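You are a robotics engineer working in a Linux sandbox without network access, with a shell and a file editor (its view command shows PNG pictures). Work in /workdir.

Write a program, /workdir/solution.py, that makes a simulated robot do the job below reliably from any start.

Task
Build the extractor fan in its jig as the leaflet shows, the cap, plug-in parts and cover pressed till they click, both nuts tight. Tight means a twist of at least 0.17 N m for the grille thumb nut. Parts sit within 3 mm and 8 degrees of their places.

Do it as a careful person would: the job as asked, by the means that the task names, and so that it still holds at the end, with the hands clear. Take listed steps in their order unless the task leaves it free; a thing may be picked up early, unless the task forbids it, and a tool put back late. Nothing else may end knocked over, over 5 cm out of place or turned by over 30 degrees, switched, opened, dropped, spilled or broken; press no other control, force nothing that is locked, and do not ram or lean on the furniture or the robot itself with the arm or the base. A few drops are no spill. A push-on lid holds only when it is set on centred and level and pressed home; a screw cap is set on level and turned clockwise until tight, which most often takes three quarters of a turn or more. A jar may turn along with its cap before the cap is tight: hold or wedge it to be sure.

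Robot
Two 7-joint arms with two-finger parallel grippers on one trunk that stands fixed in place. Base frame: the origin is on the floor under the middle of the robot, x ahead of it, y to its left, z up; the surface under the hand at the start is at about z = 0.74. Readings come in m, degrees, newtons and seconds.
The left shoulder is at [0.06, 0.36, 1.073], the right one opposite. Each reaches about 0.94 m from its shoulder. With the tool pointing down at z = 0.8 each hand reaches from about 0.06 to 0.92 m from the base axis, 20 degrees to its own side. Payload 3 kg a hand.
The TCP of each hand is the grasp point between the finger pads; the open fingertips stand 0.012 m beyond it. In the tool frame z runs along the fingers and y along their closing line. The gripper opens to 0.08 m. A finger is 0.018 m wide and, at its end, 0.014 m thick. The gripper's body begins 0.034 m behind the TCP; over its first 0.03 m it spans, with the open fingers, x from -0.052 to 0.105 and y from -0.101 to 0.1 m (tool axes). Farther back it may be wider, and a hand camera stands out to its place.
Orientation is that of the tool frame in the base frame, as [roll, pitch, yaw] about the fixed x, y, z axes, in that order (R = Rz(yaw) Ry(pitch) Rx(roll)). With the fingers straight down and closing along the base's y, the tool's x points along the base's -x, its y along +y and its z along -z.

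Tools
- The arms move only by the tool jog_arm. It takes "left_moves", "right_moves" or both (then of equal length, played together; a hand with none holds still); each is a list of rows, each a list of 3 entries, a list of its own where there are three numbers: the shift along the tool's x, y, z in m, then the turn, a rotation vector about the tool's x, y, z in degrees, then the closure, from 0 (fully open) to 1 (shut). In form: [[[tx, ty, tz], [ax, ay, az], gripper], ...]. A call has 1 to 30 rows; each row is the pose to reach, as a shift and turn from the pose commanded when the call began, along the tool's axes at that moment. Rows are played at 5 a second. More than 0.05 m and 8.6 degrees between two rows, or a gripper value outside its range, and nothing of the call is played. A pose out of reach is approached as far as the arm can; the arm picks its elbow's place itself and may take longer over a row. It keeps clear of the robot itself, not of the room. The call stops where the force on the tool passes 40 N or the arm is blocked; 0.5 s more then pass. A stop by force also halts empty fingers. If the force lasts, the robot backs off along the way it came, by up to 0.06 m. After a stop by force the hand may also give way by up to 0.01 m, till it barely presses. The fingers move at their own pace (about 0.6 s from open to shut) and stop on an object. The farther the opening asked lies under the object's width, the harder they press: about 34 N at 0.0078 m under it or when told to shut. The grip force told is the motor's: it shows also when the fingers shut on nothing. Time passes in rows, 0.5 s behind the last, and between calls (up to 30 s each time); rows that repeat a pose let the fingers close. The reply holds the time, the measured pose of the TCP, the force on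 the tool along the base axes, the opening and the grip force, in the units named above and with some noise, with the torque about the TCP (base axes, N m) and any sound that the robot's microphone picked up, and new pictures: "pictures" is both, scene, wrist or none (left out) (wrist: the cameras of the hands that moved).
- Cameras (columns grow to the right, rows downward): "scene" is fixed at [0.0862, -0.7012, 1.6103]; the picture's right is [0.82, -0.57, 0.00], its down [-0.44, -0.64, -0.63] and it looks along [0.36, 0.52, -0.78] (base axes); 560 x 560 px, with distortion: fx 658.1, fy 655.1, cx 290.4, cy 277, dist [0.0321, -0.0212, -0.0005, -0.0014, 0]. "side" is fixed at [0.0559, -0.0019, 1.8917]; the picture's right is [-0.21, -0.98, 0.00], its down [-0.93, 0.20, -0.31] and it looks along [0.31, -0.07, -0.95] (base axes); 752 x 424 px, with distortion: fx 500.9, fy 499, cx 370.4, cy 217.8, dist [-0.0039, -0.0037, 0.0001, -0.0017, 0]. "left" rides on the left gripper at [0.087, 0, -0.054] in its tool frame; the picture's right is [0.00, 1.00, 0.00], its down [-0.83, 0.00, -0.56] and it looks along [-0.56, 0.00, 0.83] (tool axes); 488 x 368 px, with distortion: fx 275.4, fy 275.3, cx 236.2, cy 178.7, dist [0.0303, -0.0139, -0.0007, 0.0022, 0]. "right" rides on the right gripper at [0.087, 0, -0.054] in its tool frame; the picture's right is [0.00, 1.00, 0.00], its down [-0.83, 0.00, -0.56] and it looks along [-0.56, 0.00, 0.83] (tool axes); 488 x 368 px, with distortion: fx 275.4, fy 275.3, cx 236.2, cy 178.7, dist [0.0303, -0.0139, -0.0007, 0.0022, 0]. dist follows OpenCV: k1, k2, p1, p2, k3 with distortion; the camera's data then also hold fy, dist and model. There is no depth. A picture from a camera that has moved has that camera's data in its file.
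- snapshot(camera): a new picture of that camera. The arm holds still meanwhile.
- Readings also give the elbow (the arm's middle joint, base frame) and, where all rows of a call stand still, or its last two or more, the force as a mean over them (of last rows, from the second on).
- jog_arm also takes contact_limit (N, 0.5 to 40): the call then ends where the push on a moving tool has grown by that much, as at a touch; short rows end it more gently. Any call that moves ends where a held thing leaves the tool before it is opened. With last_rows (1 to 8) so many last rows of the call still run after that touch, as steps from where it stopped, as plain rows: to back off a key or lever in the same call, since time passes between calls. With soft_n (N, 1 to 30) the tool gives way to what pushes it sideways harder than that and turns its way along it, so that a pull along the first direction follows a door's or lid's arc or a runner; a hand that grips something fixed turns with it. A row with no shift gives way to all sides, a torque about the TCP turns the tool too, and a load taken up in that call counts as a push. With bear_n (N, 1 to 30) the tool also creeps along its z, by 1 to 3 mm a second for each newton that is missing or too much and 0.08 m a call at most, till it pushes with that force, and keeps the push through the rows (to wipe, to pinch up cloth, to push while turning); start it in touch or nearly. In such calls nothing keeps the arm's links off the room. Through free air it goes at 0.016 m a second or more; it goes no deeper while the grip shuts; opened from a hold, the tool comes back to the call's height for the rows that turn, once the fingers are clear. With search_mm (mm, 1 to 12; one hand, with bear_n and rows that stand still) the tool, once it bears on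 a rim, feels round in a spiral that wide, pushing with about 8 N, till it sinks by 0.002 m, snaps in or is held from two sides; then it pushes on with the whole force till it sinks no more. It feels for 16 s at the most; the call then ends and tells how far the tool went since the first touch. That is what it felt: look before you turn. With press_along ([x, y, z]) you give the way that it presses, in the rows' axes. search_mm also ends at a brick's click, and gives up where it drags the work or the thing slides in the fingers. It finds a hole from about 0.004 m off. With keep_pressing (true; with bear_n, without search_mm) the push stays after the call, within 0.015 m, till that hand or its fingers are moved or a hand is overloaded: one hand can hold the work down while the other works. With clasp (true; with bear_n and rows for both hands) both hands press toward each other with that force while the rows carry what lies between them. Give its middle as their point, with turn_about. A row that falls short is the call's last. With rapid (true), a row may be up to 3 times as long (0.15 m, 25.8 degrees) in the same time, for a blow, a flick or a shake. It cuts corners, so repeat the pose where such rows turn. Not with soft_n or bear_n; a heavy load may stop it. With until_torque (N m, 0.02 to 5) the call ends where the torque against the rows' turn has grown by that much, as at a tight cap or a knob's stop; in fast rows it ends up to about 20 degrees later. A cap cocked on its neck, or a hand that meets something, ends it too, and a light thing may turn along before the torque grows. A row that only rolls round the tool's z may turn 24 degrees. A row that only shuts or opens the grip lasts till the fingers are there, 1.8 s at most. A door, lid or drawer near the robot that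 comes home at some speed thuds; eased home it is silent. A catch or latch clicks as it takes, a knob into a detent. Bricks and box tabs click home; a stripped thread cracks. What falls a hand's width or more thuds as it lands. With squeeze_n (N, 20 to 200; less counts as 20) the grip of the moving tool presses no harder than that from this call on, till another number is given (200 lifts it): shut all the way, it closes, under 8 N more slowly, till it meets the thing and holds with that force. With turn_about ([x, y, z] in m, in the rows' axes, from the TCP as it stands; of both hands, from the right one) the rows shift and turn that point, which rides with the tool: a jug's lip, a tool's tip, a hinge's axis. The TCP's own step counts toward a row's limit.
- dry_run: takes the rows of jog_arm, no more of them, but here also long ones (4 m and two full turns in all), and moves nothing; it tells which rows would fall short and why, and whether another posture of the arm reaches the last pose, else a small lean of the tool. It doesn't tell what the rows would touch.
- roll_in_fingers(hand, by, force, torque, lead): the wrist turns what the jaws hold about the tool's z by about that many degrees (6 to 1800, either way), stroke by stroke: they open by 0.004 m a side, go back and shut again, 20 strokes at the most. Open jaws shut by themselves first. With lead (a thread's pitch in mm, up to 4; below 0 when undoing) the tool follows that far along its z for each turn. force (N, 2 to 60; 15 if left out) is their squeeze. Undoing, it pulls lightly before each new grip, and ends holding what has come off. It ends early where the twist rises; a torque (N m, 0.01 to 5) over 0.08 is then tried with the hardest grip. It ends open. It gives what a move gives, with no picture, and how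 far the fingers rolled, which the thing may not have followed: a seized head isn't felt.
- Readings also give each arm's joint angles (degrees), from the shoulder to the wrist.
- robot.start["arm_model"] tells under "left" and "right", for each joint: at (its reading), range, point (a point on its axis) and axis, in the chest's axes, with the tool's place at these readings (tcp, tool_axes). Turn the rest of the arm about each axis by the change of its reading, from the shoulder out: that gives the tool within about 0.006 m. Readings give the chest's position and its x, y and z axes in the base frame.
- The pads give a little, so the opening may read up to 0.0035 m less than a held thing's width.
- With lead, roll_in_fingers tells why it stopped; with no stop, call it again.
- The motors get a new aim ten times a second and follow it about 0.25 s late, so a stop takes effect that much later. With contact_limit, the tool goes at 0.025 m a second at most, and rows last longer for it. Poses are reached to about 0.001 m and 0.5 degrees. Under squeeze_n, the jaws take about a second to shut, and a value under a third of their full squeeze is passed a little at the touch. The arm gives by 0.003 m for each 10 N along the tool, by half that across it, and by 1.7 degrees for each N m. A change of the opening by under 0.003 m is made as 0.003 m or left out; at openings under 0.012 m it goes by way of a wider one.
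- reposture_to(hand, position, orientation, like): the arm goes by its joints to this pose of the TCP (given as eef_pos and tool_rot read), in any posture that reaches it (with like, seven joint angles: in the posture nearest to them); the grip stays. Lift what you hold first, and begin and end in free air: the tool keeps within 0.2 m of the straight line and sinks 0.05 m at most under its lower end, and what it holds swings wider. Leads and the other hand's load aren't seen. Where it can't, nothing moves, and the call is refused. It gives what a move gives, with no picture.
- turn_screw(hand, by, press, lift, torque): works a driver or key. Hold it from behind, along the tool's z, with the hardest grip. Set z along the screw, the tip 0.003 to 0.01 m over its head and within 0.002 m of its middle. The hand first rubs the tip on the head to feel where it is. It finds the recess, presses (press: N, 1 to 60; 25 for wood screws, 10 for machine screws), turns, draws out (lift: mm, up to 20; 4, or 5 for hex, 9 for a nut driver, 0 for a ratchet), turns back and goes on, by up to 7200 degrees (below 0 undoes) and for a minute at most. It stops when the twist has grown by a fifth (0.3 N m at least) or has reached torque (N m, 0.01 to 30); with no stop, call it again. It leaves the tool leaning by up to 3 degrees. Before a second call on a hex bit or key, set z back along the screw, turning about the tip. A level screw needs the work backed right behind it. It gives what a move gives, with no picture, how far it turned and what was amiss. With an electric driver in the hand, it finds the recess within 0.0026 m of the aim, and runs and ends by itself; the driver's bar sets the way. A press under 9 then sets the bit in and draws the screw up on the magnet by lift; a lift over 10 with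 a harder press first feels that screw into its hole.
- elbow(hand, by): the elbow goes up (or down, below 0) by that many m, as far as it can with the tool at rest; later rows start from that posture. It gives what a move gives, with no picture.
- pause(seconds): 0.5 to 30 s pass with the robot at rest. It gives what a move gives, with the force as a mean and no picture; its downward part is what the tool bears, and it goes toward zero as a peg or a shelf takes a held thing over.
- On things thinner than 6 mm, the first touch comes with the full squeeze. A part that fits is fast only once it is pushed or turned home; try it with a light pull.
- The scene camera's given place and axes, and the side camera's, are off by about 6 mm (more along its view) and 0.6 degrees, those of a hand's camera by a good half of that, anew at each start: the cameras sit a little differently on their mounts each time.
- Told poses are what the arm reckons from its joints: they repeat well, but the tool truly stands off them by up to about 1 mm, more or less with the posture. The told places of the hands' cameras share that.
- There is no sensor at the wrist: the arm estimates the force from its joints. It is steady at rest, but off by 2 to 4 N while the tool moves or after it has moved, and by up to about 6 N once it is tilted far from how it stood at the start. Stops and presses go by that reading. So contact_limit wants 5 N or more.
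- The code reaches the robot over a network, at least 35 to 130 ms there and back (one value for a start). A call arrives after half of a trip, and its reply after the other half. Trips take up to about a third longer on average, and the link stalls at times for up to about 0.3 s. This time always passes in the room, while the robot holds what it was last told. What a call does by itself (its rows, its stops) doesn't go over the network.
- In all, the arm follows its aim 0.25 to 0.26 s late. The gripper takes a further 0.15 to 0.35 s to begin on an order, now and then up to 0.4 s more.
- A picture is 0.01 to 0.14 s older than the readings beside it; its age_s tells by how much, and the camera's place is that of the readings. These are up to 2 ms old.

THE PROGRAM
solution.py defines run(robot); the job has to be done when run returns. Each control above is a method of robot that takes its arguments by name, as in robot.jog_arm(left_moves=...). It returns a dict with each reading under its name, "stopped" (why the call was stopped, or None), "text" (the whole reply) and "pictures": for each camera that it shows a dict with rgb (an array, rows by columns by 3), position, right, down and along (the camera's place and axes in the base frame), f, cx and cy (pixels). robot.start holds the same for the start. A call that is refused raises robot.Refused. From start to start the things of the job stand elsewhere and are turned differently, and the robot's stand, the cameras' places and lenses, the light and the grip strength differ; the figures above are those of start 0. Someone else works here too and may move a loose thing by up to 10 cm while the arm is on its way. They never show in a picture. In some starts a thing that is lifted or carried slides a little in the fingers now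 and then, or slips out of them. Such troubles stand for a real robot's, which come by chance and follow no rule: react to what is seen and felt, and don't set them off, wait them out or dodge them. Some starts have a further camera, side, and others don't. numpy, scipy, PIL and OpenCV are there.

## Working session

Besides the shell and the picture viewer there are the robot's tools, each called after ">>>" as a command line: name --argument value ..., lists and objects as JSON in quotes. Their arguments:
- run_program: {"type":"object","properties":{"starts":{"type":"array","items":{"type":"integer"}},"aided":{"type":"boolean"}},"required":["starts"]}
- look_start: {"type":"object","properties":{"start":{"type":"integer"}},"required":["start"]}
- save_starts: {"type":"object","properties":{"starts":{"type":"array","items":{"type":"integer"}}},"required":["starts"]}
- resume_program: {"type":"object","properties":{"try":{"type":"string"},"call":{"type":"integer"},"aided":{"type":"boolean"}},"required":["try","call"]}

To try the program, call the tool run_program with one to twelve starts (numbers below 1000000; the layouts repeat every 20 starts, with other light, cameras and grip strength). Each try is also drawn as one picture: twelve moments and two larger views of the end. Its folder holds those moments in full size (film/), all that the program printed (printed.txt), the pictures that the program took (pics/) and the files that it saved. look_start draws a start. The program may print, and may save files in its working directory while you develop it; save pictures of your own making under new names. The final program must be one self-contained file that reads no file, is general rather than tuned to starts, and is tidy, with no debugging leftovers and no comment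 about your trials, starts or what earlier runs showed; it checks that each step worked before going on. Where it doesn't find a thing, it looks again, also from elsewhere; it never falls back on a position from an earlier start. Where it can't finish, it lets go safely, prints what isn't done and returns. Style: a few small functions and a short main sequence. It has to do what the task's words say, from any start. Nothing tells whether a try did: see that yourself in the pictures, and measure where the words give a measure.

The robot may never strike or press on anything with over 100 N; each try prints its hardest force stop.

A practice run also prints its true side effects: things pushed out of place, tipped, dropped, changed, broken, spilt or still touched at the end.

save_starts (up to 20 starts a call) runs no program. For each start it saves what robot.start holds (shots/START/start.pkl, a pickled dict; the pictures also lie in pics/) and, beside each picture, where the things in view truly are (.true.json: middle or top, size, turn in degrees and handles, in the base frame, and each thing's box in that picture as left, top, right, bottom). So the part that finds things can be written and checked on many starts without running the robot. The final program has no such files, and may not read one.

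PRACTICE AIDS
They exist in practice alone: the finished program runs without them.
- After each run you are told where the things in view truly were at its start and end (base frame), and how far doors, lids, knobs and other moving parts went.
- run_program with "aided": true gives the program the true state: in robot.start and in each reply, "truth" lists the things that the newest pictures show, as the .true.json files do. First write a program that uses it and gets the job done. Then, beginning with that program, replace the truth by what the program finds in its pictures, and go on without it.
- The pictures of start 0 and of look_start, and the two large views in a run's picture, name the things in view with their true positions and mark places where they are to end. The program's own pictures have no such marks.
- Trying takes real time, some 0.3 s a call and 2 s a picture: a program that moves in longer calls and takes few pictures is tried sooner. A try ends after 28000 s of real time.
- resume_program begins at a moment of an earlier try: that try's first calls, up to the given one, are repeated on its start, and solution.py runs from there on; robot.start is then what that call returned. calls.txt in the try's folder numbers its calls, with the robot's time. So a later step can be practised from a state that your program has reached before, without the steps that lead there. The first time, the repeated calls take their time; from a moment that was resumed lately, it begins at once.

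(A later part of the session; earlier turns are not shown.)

>>> run_program --starts '[120,121,122,123,124,125,126,127]' --aided true

```text
start 120: the program ran to its end; ended at 1888 s after 874 calls; force stops 0; side effects: none; picture: runs/027_start120/film.png
truly, at the start (base frame, m): fan motor middle [0.355, 0.134, 0.775], turned 116.0 degrees; fan impeller middle [0.375, 0.336, 0.753], turned -141.0 degrees; capacitor middle [0.632, -0.143, 0.753], turned -119.0 degrees; grille spacer middle [0.303, -0.117, 0.755], turned -3.0 degrees; grille spacer middle [0.57, -0.196, 0.755], turned 55.0 degrees; fan grille middle [0.556, 0.337, 0.749], turned -54.0 degrees; shaft cap middle [0.341, 0.199, 0.747], turned 57.0 degrees; timer module middle [0.652, -0.037, 0.748], turned 90.0 degrees; damp sensor middle [0.37, -0.09, 0.748], turned -136.0 degrees; terminal block middle [0.437, -0.427, 0.747], turned 168.0 degrees; wiring cover middle [0.609, -0.407, 0.756], turned 69.0 degrees; grille thumb nut middle [0.482, -0.241, 0.747], turned -77.0 degrees; grille thumb nut middle [0.339, -0.185, 0.747], turned 18.0 degrees; fan housing middle [0.495, -0.05, 0.807], turned -90.0 degrees; extractor fan leaflet middle [0.799, -0.172, 0.873], turned -90.0 degrees
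truly, at the end (base frame, m): fan motor middle [0.494, -0.025, 0.797], turned 116.0 degrees; fan impeller middle [0.494, -0.025, 0.81], turned 178.0 degrees; capacitor middle [0.508, -0.119, 0.826], turned -157.0 degrees; grille spacer middle [0.446, 0.024, 0.828], turned -93.0 degrees; grille spacer middle [0.543, -0.075, 0.828], turned 113.0 degrees; fan grille middle [0.494, -0.025, 0.852], turned -91.0 degrees; shaft cap middle [0.494, -0.025, 0.83], turned 32.0 degrees; timer module middle [0.449, -0.119, 0.825], turned -90.0 degrees; damp sensor middle [0.478, -0.119, 0.825], turned 92.0 degrees; terminal block middle [0.539, -0.12, 0.825], turned -90.0 degrees; wiring cover middle [0.494, -0.119, 0.829], turned -91.0 degrees; grille thumb nut middle [0.544, -0.075, 0.855], turned -70.0 degrees; grille thumb nut middle [0.446, 0.024, 0.855], turned -83.0 degrees
Trying again: dropped on purpose.
Trying again: dropped on purpose.
Trying again: the shaft cap is not where it was.
Trying again: dropped on purpose.
Trying again: dropped on purpose.
Trying again: dropped on purpose.
Trying again: dropped on purpose.

start 121: the program ran to its end; ended at 2040 s after 932 calls; force stops 0; side effects: none; picture: runs/027_start121/film.png
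truly, at the start (base frame, m): fan motor middle [0.448, 0.178, 0.775], turned 66.0 degrees; fan impeller middle [0.514, 0.332, 0.753], turned -25.0 degrees; capacitor middle [0.52, -0.308, 0.753], turned 145.0 degrees; grille spacer middle [0.399, -0.236, 0.755], turned -48.0 degrees; grille spacer middle [0.551, -0.237, 0.755], turned -151.0 degrees; fan grille middle [0.772, 0.249, 0.749], turned 28.0 degrees; shaft cap middle [0.581, 0.216, 0.747], turned -22.0 degrees; timer module middle [0.403, 0.055, 0.748], turned -4.0 degrees; damp sensor middle [0.723, -0.296, 0.748], turned 66.0 degrees; terminal block middle [0.595, -0.258, 0.747], turned 62.0 degrees; wiring cover middle [0.739, -0.013, 0.756], turned -160.0 degrees; grille thumb nut middle [0.433, -0.096, 0.747], turned -106.0 degrees; grille thumb nut middle [0.611, -0.204, 0.747], turned -39.0 degrees; fan housing middle [0.595, -0.05, 0.807], turned -90.0 degrees; extractor fan leaflet middle [0.917, -0.106, 0.873], turned -96.0 degrees
truly, at the end (base frame, m): fan motor middle [0.595, -0.025, 0.797], turned 67.0 degrees; fan impeller middle [0.596, -0.026, 0.81], turned -28.0 degrees; capacitor middle [0.608, -0.12, 0.826], turned 145.0 degrees; grille spacer middle [0.547, 0.024, 0.828], turned -136.0 degrees; grille spacer middle [0.644, -0.075, 0.828], turned -122.0 degrees; fan grille middle [0.595, -0.025, 0.852], turned 89.0 degrees; shaft cap middle [0.589, 0.075, 0.748], turned -37.0 degrees; timer module middle [0.549, -0.119, 0.825], turned -91.0 degrees; damp sensor middle [0.578, -0.119, 0.825], turned 179.0 degrees; terminal block middle [0.639, -0.12, 0.825], turned -91.0 degrees; wiring cover middle [0.594, -0.119, 0.829], turned -91.0 degrees; grille thumb nut middle [0.644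, -0.075, 0.855], turned -26.0 degrees; grille thumb nut middle [0.547, 0.024, 0.855], turned -48.0 degrees
Trying again: dropped on purpose.
Trying again: dropped on purpose.
Trying again: no hand gets at the shaft cap.
Trying again: the shaft cap is not where it was.
Trying again: no hand gets at the shaft cap.
Trying again: the shaft cap is not where it was.
Trying again: no hand gets at the shaft cap.
FAILED shaft cap no hand gets at the shaft cap
Trying again: dropped on purpose.
Trying again: dropped on purpose.
Trying again: no hand gets at the spacer.
Trying again: dropped on purpose.
Trying again: dropped on purpose.

start 122: the program crashed; ended at 1966 s after 986 calls; force stops 2, the hardest at 44 N; side effects: fn nut0 is still touched; picture: runs/027_start122/film.png
truly, at the start (base frame, m): fan motor middle [0.339, 0.156, 0.775], turned -42.0 degrees; fan impeller middle [0.355, 0.336, 0.753], turned -21.0 degrees; capacitor middle [0.452, -0.122, 0.753], turned 130.0 degrees; grille spacer middle [0.378, -0.091, 0.755], turned -44.0 degrees; grille spacer middle [0.447, -0.33, 0.755], turned -22.0 degrees; fan grille middle [0.501, 0.283, 0.749], turned -175.0 degrees; shaft cap middle [0.682, -0.057, 0.747], turned -164.0 degrees; timer module middle [0.299, -0.262, 0.748], turned 79.0 degrees; damp sensor middle [0.409, -0.166, 0.748], turned 107.0 degrees; terminal block middle [0.353, 0.056, 0.747], turned -30.0 degrees; wiring cover middle [0.615, -0.158, 0.756], turned -10.0 degrees; grille thumb nut middle [0.527, -0.113, 0.747], turned -5.0 degrees; grille thumb nut middle [0.327, -0.176, 0.747], turned 168.0 degrees; fan housing middle [0.495, 0.05, 0.807], turned -90.0 degrees; extractor fan leaflet middle [0.829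, 0.083, 0.873], turned -90.0 degrees
truly, at the end (base frame, m): fan motor middle [0.495, 0.075, 0.797], turned -33.0 degrees; fan impeller middle [0.495, 0.074, 0.81], turned -41.0 degrees; capacitor middle [0.51, -0.019, 0.826], turned 129.0 degrees; grille spacer middle [0.545, 0.026, 0.828], turned 33.0 degrees; grille spacer middle [0.446, 0.123, 0.828], turned -44.0 degrees; fan grille middle [0.496, 0.075, 0.852], turned 91.0 degrees; shaft cap middle [0.719, 0.02, 0.75], turned 175.0 degrees; timer module middle [0.451, -0.019, 0.825], turned 91.0 degrees; damp sensor middle [0.482, -0.019, 0.825], turned -90.0 degrees; terminal block middle [0.541, -0.019, 0.825], turned -89.0 degrees; wiring cover middle [0.496, -0.019, 0.829], turned -90.0 degrees; grille thumb nut middle [0.44, -0.54, 1.093], turned -96.0 degrees; grille thumb nut middle [0.446, 0.124, 0.855], turned 65.0 degrees
Trying again: dropped on purpose.
Trying again: the motor is not where it was.
Trying again: dropped on purpose.
Trying again: no hand gets at the shaft cap.
FAILED shaft cap the shaft cap stands far too high
Trying again: dropped on purpose.
Trying again: dropped on purpose.
Trying again: no hand gets at the spacer.
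Trying again: dropped on purpose.
Trying again: there is no room to put the thumb nut down.
Trying again: there is no room to put the thumb nut down.
Trying again: there is no room to put the thumb nut down.
Trying again: there is no room to put the thumb nut down.
Trying again: there is no room to put the thumb nut down.
Trying again: there is no room to put the thumb nut down.
FAILED thumb nut there is no room to put the thumb nut down
Traceback (most recent call last):
  File "solution.py", line 1452, in run
    free_hands(room)
    ~~~~~~~~~~^^^^^^
  File "solution.py", line 1283, in free_hands
    set_down(room, arm, arm.pitch)
    ~~~~~~~~^^^^^^^^^^^^^^^^^^^^^^
  File "solution.py", line 1102, in set_down
    raise Setback(f"there is no room to put the {held.kind.name} down")
<run_path>.Setback: there is no room to put the thumb nut down

start 123: the program ran to its end; ended at 2308 s after 1052 calls; force stops 3, the hardest at 49 N; side effects: none; picture: runs/027_start123/film.png
truly, at the start (base frame, m): fan motor middle [0.321, -0.015, 0.775], turned 95.0 degrees; fan impeller middle [0.294, 0.433, 0.753], turned 19.0 degrees; capacitor middle [0.557, -0.041, 0.753], turned 53.0 degrees; grille spacer middle [0.302, 0.088, 0.755], turned 26.0 degrees; grille spacer middle [0.274, 0.041, 0.755], turned 104.0 degrees; fan grille middle [0.53, 0.386, 0.749], turned -99.0 degrees; shaft cap middle [0.586, 0.188, 0.747], turned 42.0 degrees; timer module middle [0.374, -0.177, 0.748], turned 136.0 degrees; damp sensor middle [0.431, -0.243, 0.748], turned 73.0 degrees; terminal block middle [0.512, -0.056, 0.747], turned 61.0 degrees; wiring cover middle [0.483, -0.152, 0.756], turned -98.0 degrees; grille thumb nut middle [0.394, -0.084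, 0.747], turned 98.0 degrees; grille thumb nut middle [0.62, 0.019, 0.747], turned 100.0 degrees; fan housing middle [0.445, 0.1, 0.807], turned -90.0 degrees; extractor fan leaflet middle [0.757, -0.003, 0.873], turned -88.0 degrees
truly, at the end (base frame, m): fan motor middle [0.445, 0.125, 0.797], turned 96.0 degrees; fan impeller middle [0.446, 0.125, 0.81], turned 19.0 degrees; grille spacer middle [0.493, 0.075, 0.828], turned 115.0 degrees; grille spacer middle [0.397, 0.175, 0.828], turned -168.0 degrees; fan grille middle [0.445, 0.125, 0.852], turned -91.0 degrees; shaft cap middle [0.411, 0.141, 0.757], turned -169.0 degrees; timer module middle [0.399, 0.031, 0.825], turned -90.0 degrees; damp sensor middle [0.428, 0.031, 0.825], turned -90.0 degrees; wiring cover middle [0.444, 0.031, 0.829], turned 89.0 degrees; grille thumb nut middle [0.494, 0.075, 0.855], turned 134.0 degrees; grille thumb nut middle [0.397, 0.174, 0.855], turned 27.0 degrees
Trying again: dropped on purpose.
Trying again: dropped on purpose.
Trying again: the shaft cap is not in its place.
Trying again: the shaft cap was not found.
Trying again: the shaft cap was not found.
Trying again: the shaft cap was not found.
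Trying again: the shaft cap was not found.
FAILED shaft cap the shaft cap was not found
Trying again: dropped on purpose.
Trying again: dropped on purpose.
Trying again: dropped on purpose.
Trying again: dropped on purpose.
Trying again: dropped on purpose.
Trying again: dropped on purpose.

start 124: the program ran to its end; ended at 2163 s after 1027 calls; force stops 0; side effects: none; picture: runs/027_start124/film.png
truly, at the start (base frame, m): fan motor middle [0.48, 0.142, 0.775], turned 40.0 degrees; fan impeller middle [0.472, 0.285, 0.753], turned 157.0 degrees; capacitor middle [0.778, -0.139, 0.753], turned 149.0 degrees; grille spacer middle [0.62, -0.18, 0.755], turned -180.0 degrees; grille spacer middle [0.522, -0.053, 0.755], turned -108.0 degrees; fan grille middle [0.548, 0.494, 0.749], turned -114.0 degrees; shaft cap middle [0.623, 0.288, 0.747], turned -159.0 degrees; timer module middle [0.46, -0.107, 0.748], turned 26.0 degrees; damp sensor middle [0.722, -0.172, 0.748], turned -60.0 degrees; terminal block middle [0.653, -0.218, 0.747], turned -10.0 degrees; wiring cover middle [0.64, -0.095, 0.756], turned -40.0 degrees; grille thumb nut middle [0.739, -0.077, 0.747], turned -10.0 degrees; grille thumb nut middle [0.459, -0.044, 0.747], turned 29.0 degrees; fan housing middle [0.645, 0.1, 0.807], turned -90.0 degrees
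truly, at the end (base frame, m): fan motor middle [0.645, 0.124, 0.797], turned 37.0 degrees; fan impeller middle [0.645, 0.124, 0.81], turned 134.0 degrees; capacitor middle [0.658, 0.03, 0.826], turned 12.0 degrees; grille spacer middle [0.597, 0.174, 0.828], turned -125.0 degrees; grille spacer middle [0.693, 0.076, 0.828], turned 135.0 degrees; fan grille middle [0.645, 0.125, 0.852], turned -91.0 degrees; timer module middle [0.599, 0.031, 0.825], turned 90.0 degrees; damp sensor middle [0.628, 0.031, 0.825], turned 180.0 degrees; terminal block middle [0.689, 0.03, 0.825], turned -91.0 degrees; wiring cover middle [0.644, 0.031, 0.829], turned -90.0 degrees; grille thumb nut middle [0.694, 0.075, 0.855], turned -21.0 degrees; grille thumb nut middle [0.596, 0.174, 0.855], turned -67.0 degrees
Trying again: dropped on purpose.
Trying again: the damp sensor slipped out of the fingers.
Trying again: the damp sensor slipped out of the fingers.
Trying again: dropped on purpose.
Trying again: dropped on purpose.
Trying again: dropped on purpose.
Trying again: the spacer was not found.
Trying again: the spacer slipped out of the fingers.
Trying again: dropped on purpose.
Trying again: the thumb nut would not go in.

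start 125: the program ran to its end; ended at 2653 s after 1291 calls; force stops 3, the hardest at 45 N; side effects: none; picture: runs/027_start125/film.png
truly, at the start (base frame, m): fan motor middle [0.347, 0.196, 0.775], turned 166.0 degrees; fan impeller middle [0.544, 0.338, 0.753], turned -30.0 degrees; capacitor middle [0.335, -0.048, 0.753], turned -106.0 degrees; grille spacer middle [0.513, -0.201, 0.755], turned -70.0 degrees; grille spacer middle [0.662, -0.031, 0.755], turned 10.0 degrees; fan grille middle [0.715, 0.358, 0.749], turned 10.0 degrees; shaft cap middle [0.484, 0.244, 0.747], turned 167.0 degrees; timer module middle [0.363, 0.025, 0.748], turned 12.0 degrees; damp sensor middle [0.404, -0.364, 0.748], turned 58.0 degrees; terminal block middle [0.559, -0.258, 0.747], turned 83.0 degrees; wiring cover middle [0.513, -0.379, 0.756], turned 168.0 degrees; grille thumb nut middle [0.367, -0.096, 0.747], turned -145.0 degrees; grille thumb nut middle [0.44, -0.14, 0.747], turned 137.0 degrees; fan housing middle [0.495, 0.05, 0.807], turned -90.0 degrees; extractor fan leaflet middle [0.802, -0.023, 0.873], turned -91.0 degrees
truly, at the end (base frame, m): fan motor middle [0.496, 0.075, 0.797], turned 169.0 degrees; fan impeller middle [0.496, 0.074, 0.81], turned -28.0 degrees; capacitor middle [0.32, -0.05, 0.749], turned 176.0 degrees; grille spacer middle [0.447, 0.124, 0.828], turned 20.0 degrees; grille spacer middle [0.543, 0.025, 0.828], turned 35.0 degrees; fan grille middle [0.495, 0.075, 0.852], turned -91.0 degrees; shaft cap middle [0.496, 0.075, 0.83], turned 4.0 degrees; timer module middle [0.449, -0.019, 0.825], turned -91.0 degrees; damp sensor middle [0.478, -0.019, 0.825], turned -180.0 degrees; terminal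 block middle [0.539, -0.02, 0.825], turned -90.0 degrees; wiring cover middle [0.494, -0.019, 0.829], turned 89.0 degrees; grille thumb nut middle [0.446, 0.124, 0.855], turned -69.0 degrees; grille thumb nut middle [0.544, 0.025, 0.855], turned 169.0 degrees
Trying again: dropped on purpose.
Trying again: dropped on purpose.
Trying again: the left hand fell short.
Trying again: the fingers missed the shaft cap.
Trying again: the shaft cap would not go in.
Trying again: dropped on purpose.
Trying again: dropped on purpose.
Trying again: the capacitor is not where it was.
Trying again: the capacitor was not found.
Trying again: the capacitor was not found.
Trying again: the capacitor was not found.
Trying again: the capacitor is not where it was.
FAILED capacitor the capacitor is not where it was
Trying again: dropped on purpose.
Trying again: dropped on purpose.

start 126: the program ran to its end; ended at 2298 s after 1169 calls; force stops 1, the hardest at 40 N; side effects: none; picture: runs/027_start126/film.png
truly, at the start (base frame, m): fan motor middle [0.493, 0.297, 0.775], turned -128.0 degrees; fan impeller middle [0.653, 0.394, 0.753], turned -7.0 degrees; capacitor middle [0.743, 0.029, 0.753], turned 154.0 degrees; grille spacer middle [0.467, 0.101, 0.755], turned 128.0 degrees; grille spacer middle [0.381, -0.234, 0.755], turned -85.0 degrees; fan grille middle [0.711, 0.191, 0.749], turned 97.0 degrees; shaft cap middle [0.416, 0.097, 0.747], turned -91.0 degrees; timer module middle [0.572, -0.356, 0.748], turned 3.0 degrees; damp sensor middle [0.524, 0.192, 0.748], turned 89.0 degrees; terminal block middle [0.447, -0.075, 0.747], turned 61.0 degrees; wiring cover middle [0.787, -0.307, 0.756], turned 8.0 degrees; grille thumb nut middle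 [0.725, -0.157, 0.747], turned 144.0 degrees; grille thumb nut middle [0.44, -0.415, 0.747], turned -140.0 degrees; fan housing middle [0.595, 0.0, 0.807], turned -90.0 degrees
truly, at the end (base frame, m): fan motor middle [0.595, 0.025, 0.797], turned -125.0 degrees; fan impeller middle [0.596, 0.025, 0.81], turned -1.0 degrees; capacitor middle [0.61, -0.069, 0.826], turned -78.0 degrees; grille spacer middle [0.644, -0.024, 0.828], turned 96.0 degrees; grille spacer middle [0.547, 0.074, 0.828], turned -178.0 degrees; fan grille middle [0.595, 0.025, 0.852], turned 90.0 degrees; shaft cap middle [0.595, 0.025, 0.83], turned -90.0 degrees; timer module middle [0.551, -0.069, 0.825], turned -90.0 degrees; damp sensor middle [0.58, -0.069, 0.825], turned 90.0 degrees; terminal block middle [0.641, -0.069, 0.825], turned -91.0 degrees; wiring cover middle [0.596, -0.069, 0.829], turned -90.0 degrees; grille thumb nut middle [0.645, -0.024, 0.855], turned 115.0 degrees; grille thumb nut middle [0.547, 0.074, 0.855], turned 142.0 degrees
Trying again: dropped on purpose.
Trying again: dropped on purpose.
Trying again: dropped on purpose.
Trying again: dropped on purpose.
Trying again: the capacitor is not where it was.
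Trying again: no hand gets at the capacitor.
Trying again: the capacitor is not where it was.
Trying again: the capacitor is not where it was.
Trying again: dropped on purpose.
Trying again: dropped on purpose.
Trying again: dropped on purpose.

start 127: the program ran to its end; ended at 1904 s after 856 calls; force stops 0; side effects: none; picture: runs/027_start127/film.png
truly, at the start (base frame, m): fan motor middle [0.277, -0.027, 0.775], turned -48.0 degrees; fan impeller middle [0.344, 0.371, 0.753], turned -151.0 degrees; capacitor middle [0.302, -0.339, 0.753], turned -113.0 degrees; grille spacer middle [0.351, -0.059, 0.755], turned -90.0 degrees; grille spacer middle [0.347, -0.165, 0.755], turned 38.0 degrees; fan grille middle [0.509, 0.313, 0.749], turned -88.0 degrees; shaft cap middle [0.289, 0.203, 0.747], turned -171.0 degrees; timer module middle [0.315, 0.053, 0.748], turned -45.0 degrees; damp sensor middle [0.583, -0.392, 0.748], turned -20.0 degrees; terminal block middle [0.393, -0.155, 0.747], turned 10.0 degrees; wiring cover middle [0.588, -0.152, 0.756], turned 64.0 degrees; grille thumb nut middle [0.314, -0.234, 0.747], turned 48.0 degrees; grille thumb nut middle [0.516, -0.281, 0.747], turned -37.0 degrees; fan housing middle [0.495, 0.05, 0.807], turned -90.0 degrees; extractor fan leaflet middle [0.762, 0.131, 0.873], turned -95.0 degrees
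truly, at the end (base frame, m): fan motor middle [0.496, 0.075, 0.797], turned -52.0 degrees; fan impeller middle [0.496, 0.076, 0.81], turned 133.0 degrees; capacitor middle [0.284, -0.443, 0.749], turned 170.0 degrees; grille spacer middle [0.544, 0.025, 0.828], turned -46.0 degrees; grille spacer middle [0.447, 0.124, 0.828], turned -45.0 degrees; fan grille middle [0.496, 0.075, 0.852], turned -91.0 degrees; shaft cap middle [0.496, 0.075, 0.83], turned -172.0 degrees; timer module middle [0.449, -0.019, 0.825], turned -91.0 degrees; damp sensor middle [0.478, -0.019, 0.825], turned 0.0 degrees; terminal block middle [0.539, -0.02, 0.825], turned -91.0 degrees; wiring cover middle [0.494, -0.019, 0.829], turned -91.0 degrees; grille thumb nut middle [0.447, 0.124, 0.855], turned -48.0 degrees; grille thumb nut middle [0.544, 0.025, 0.855], turned 44.0 degrees
Trying again: dropped on purpose.
Trying again: dropped on purpose.
Trying again: dropped on purpose.
Trying again: dropped on purpose.
Trying again: dropped on purpose.
Trying again: the capacitor was not found.
Trying again: the capacitor is not where it was.
Trying again: no hand gets at the capacitor.
Trying again: the capacitor was not found.
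Trying again: the capacitor was not found.
FAILED capacitor the capacitor was not found
```

```bash
cd /workdir; for d in runs/027*; do echo "== $d"; grep -E "DROP|FETCHED|SETBACK|FAILED" $d/log.txt | grep -v "on purpose" | awk '/DROP/{p=1} /FETCHED/{if(p){print; p=0}; next} {print}' | sed 's/SETBACK Setback//; s/err \[[^]]*\]//' | cut -c8-130 | tr '\n' '|' | sed 's/|DROP/\nDROP/g'; echo; done
```

```text
== runs/027_start120
DROP motor from 55 [([0.358, 0.132, 0.775], 0)]|FETCHED motor  yaw 117.0 tilt 0
DROP shaft cap from 75 [([0.273, 0.265, 0.747], 0)]| the shaft cap is not where it was|FETCHED shaft cap  yaw 33.0 tilt 0
DROP timer module from 50 [([0.385, 0.204, 0.752], 0)]|FETCHED timer module  yaw 59.0 tilt 0
DROP terminal block from 81 [([0.517, -0.521, 0.752], 0)]|FETCHED terminal block  yaw -61.0 tilt 0
DROP capacitor from 120 [([0.669, -0.124, 0.749], 90)]|FETCHED capacitor  yaw -156.0 tilt 0
DROP wiring cover from 103 [([0.602, -0.413, 0.756], 0)]|FETCHED wiring cover  yaw 69.0 tilt 0|
== runs/027_start121
DROP impeller from 46 [([0.508, 0.321, 0.753], 0)]|FETCHED impeller  yaw -25.0 tilt 0
DROP shaft cap from 60 [([0.589, 0.075, 0.748], 171)]| no hand gets at the shaft cap| the shaft cap is not where it was| no hand gets at the shaft cap| the shaft cap is not where it was| no hand gets at the shaft cap|FAILED shaft cap no hand gets at the shaft cap|FETCHED damp sensor  yaw 149.0 tilt 0
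DROP capacitor from 44 [([0.535, -0.302, 0.753], 0)]|FETCHED capacitor  yaw 146.0 tilt 0
DROP wiring cover from 47 [([0.628, 0.198, 0.756], 0)]|FETCHED wiring cover  yaw -94.0 tilt 0| no hand gets at the spacer
DROP spacer from 97 [([0.399, -0.236, 0.755], 0), ([0.549, -0.238, 0.755], 0)]|FETCHED spacer  yaw -152.0 tilt 0
DROP thumb nut from 60 [([0.433, -0.096, 0.747], 0), ([0.601, -0.311, 0.747], 0)]|FETCHED thumb nut  yaw -106.0 tilt 0|
== runs/027_start122
DROP motor from 96 [([0.331, 0.182, 0.775], 0)]| the motor is not where it was|FETCHED motor  yaw -39.0 tilt 0
DROP shaft cap from 51 [([0.719, 0.02, 0.75], 90)]| no hand gets at the shaft cap|FETCHED shaft cap  yaw 175.0 tilt 90|SETBACK Stuck the shaft cap stands far too high|FAILED shaft cap the shaft cap stands far too high
DROP damp sensor from 95 [([0.515, -0.26, 0.752], 0)]|FETCHED damp sensor  yaw -67.0 tilt 0
DROP timer module from 51 [([0.327, -0.113, 0.748], 90)]|FETCHED timer module  yaw 93.0 tilt 0| no hand gets at the spacer
DROP spacer from 60 [([0.386, -0.089, 0.755], 0), ([0.451, -0.541, 0.747], 90)]|FETCHED spacer  yaw -44.0 tilt 0| there is no room to put the thumb nut down|FAILED thumb nut there is no room to put the thumb nut down|
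== runs/027_start123
DROP motor from 107 [([0.317, 0.007, 0.775], 0)]|FETCHED motor  yaw 95.0 tilt 0
DROP shaft cap from 103 [([0.626, 0.247, 0.75], 90)]|FETCHED shaft cap  yaw -130.0 tilt 90| the shaft cap is not in its place| the shaft cap was not found| the shaft cap was not found| the shaft cap was not found| the shaft cap was not found|FAILED shaft cap the shaft cap was not found
DROP damp sensor from 63 [([0.521, -0.279, 0.752], 0)]|FETCHED damp sensor  yaw -60.0 tilt 0
DROP timer module from 55 [([0.341, -0.191, 0.748], 90)]|FETCHED timer module  yaw -90.0 tilt 0
DROP terminal block from 82 [([0.537, -0.33, 0.747], 90)]|FETCHED terminal block  yaw 150.0 tilt 0
DROP wiring cover from 60 [([0.485, -0.156, 0.756], 0)]|FETCHED wiring cover  yaw -101.0 tilt 1
DROP spacer from 44 [([0.297, 0.079, 0.755], 0), ([0.274, 0.041, 0.755], 0)]|FETCHED spacer  yaw 26.0 tilt 0
DROP thumb nut from 101 [([0.394, -0.084, 0.747], 0), ([0.624, 0.316, 0.747], 0)]|FETCHED thumb nut  yaw 99.0 tilt 0|
== runs/027_start124
DROP shaft cap from 50 [([0.619, 0.288, 0.747], 0)]|FETCHED shaft cap  yaw -159.0 tilt 0| the damp sensor slipped out of the fingers| the damp sensor slipped out of the fingers
DROP timer module from 58 [([0.527, -0.203, 0.748], 90)]|FETCHED timer module  yaw 60.0 tilt 0
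DROP capacitor from 120 [([0.764, -0.123, 0.749], 90)]|FETCHED capacitor  yaw -44.0 tilt 0
DROP wiring cover from 69 [([0.634, -0.117, 0.756], 0)]|FETCHED wiring cover  yaw -41.0 tilt 0| the spacer was not found| the spacer slipped out of the fingers
DROP thumb nut from 112 [([0.737, -0.071, 0.747], 0), ([0.459, -0.044, 0.747], 0)]|FETCHED thumb nut  yaw -11.0 tilt 0| the thumb nut would not go in|
== runs/027_start125
DROP motor from 68 [([0.332, 0.162, 0.775], 0)]|FETCHED motor  yaw 166.0 tilt 0
DROP shaft cap from 74 []| the left hand fell short| the fingers missed the shaft cap|FETCHED shaft cap  yaw -167.0 tilt 180| the shaft cap would not go in
DROP timer module from 58 [([0.534, 0.327, 0.752], 0)]|FETCHED timer module  yaw -90.0 tilt 0
DROP capacitor from 106 [([0.32, -0.05, 0.749], 90)]| the capacitor is not where it was| the capacitor was not found| the capacitor was not found| the capacitor was not found| the capacitor is not where it was|FAILED capacitor the capacitor is not where it was|FETCHED wiring cover  yaw 168.0 tilt 0
DROP wiring cover from 99 [([0.524, -0.38, 0.756], 0)]|FETCHED wiring cover  yaw 173.0 tilt 0
DROP spacer from 44 [([0.513, -0.201, 0.755], 0), ([0.679, -0.039, 0.747], 90)]|FETCHED spacer  yaw -105.0 tilt 180|
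== runs/027_start126
DROP motor from 85 [([0.518, 0.294, 0.775], 0)]|FETCHED motor  yaw -127.0 tilt 0
DROP shaft cap from 51 [([0.415, 0.173, 0.747], 0)]|FETCHED shaft cap  yaw -91.0 tilt 0
DROP terminal block from 45 [([0.507, 0.243, 0.752], 0)]|FETCHED terminal block  yaw -92.0 tilt 0
DROP capacitor from 68 [([0.733, -0.024, 0.749], 90)]| the capacitor is not where it was| no hand gets at the capacitor| the capacitor is not where it was| the capacitor is not where it was|FETCHED capacitor  yaw 40.0 tilt 0
DROP wiring cover from 55 [([0.79, -0.305, 0.756], 0)]|FETCHED wiring cover  yaw 10.0 tilt 0
DROP grille from 92 [([0.713, 0.184, 0.749], 0)]|FETCHED grille  yaw 97.0 tilt 0
DROP thumb nut from 84 [([0.717, -0.152, 0.747], 0), ([0.44, -0.415, 0.747], 0)]|FETCHED thumb nut  yaw 143.0 tilt 0|
== runs/027_start127
DROP motor from 57 [([0.284, -0.024, 0.775], 0)]|FETCHED motor  yaw -48.0 tilt 0
DROP impeller from 71 [([0.347, 0.375, 0.753], 0)]|FETCHED impeller  yaw -152.0 tilt 0
DROP shaft cap from 53 [([0.303, 0.219, 0.747], 0)]|FETCHED shaft cap  yaw -171.0 tilt 0
DROP damp sensor from 87 [([0.57, -0.399, 0.752], 0)]|FETCHED damp sensor  yaw 2.0 tilt 0
DROP capacitor from 89 [([0.284, -0.443, 0.749], 90)]| the capacitor was not found| the capacitor is not where it was| no hand gets at the capacitor| the capacitor was not found| the capacitor was not found|FAILED capacitor the capacitor was not found|FETCHED wiring cover  yaw 64.0 tilt 0|
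```

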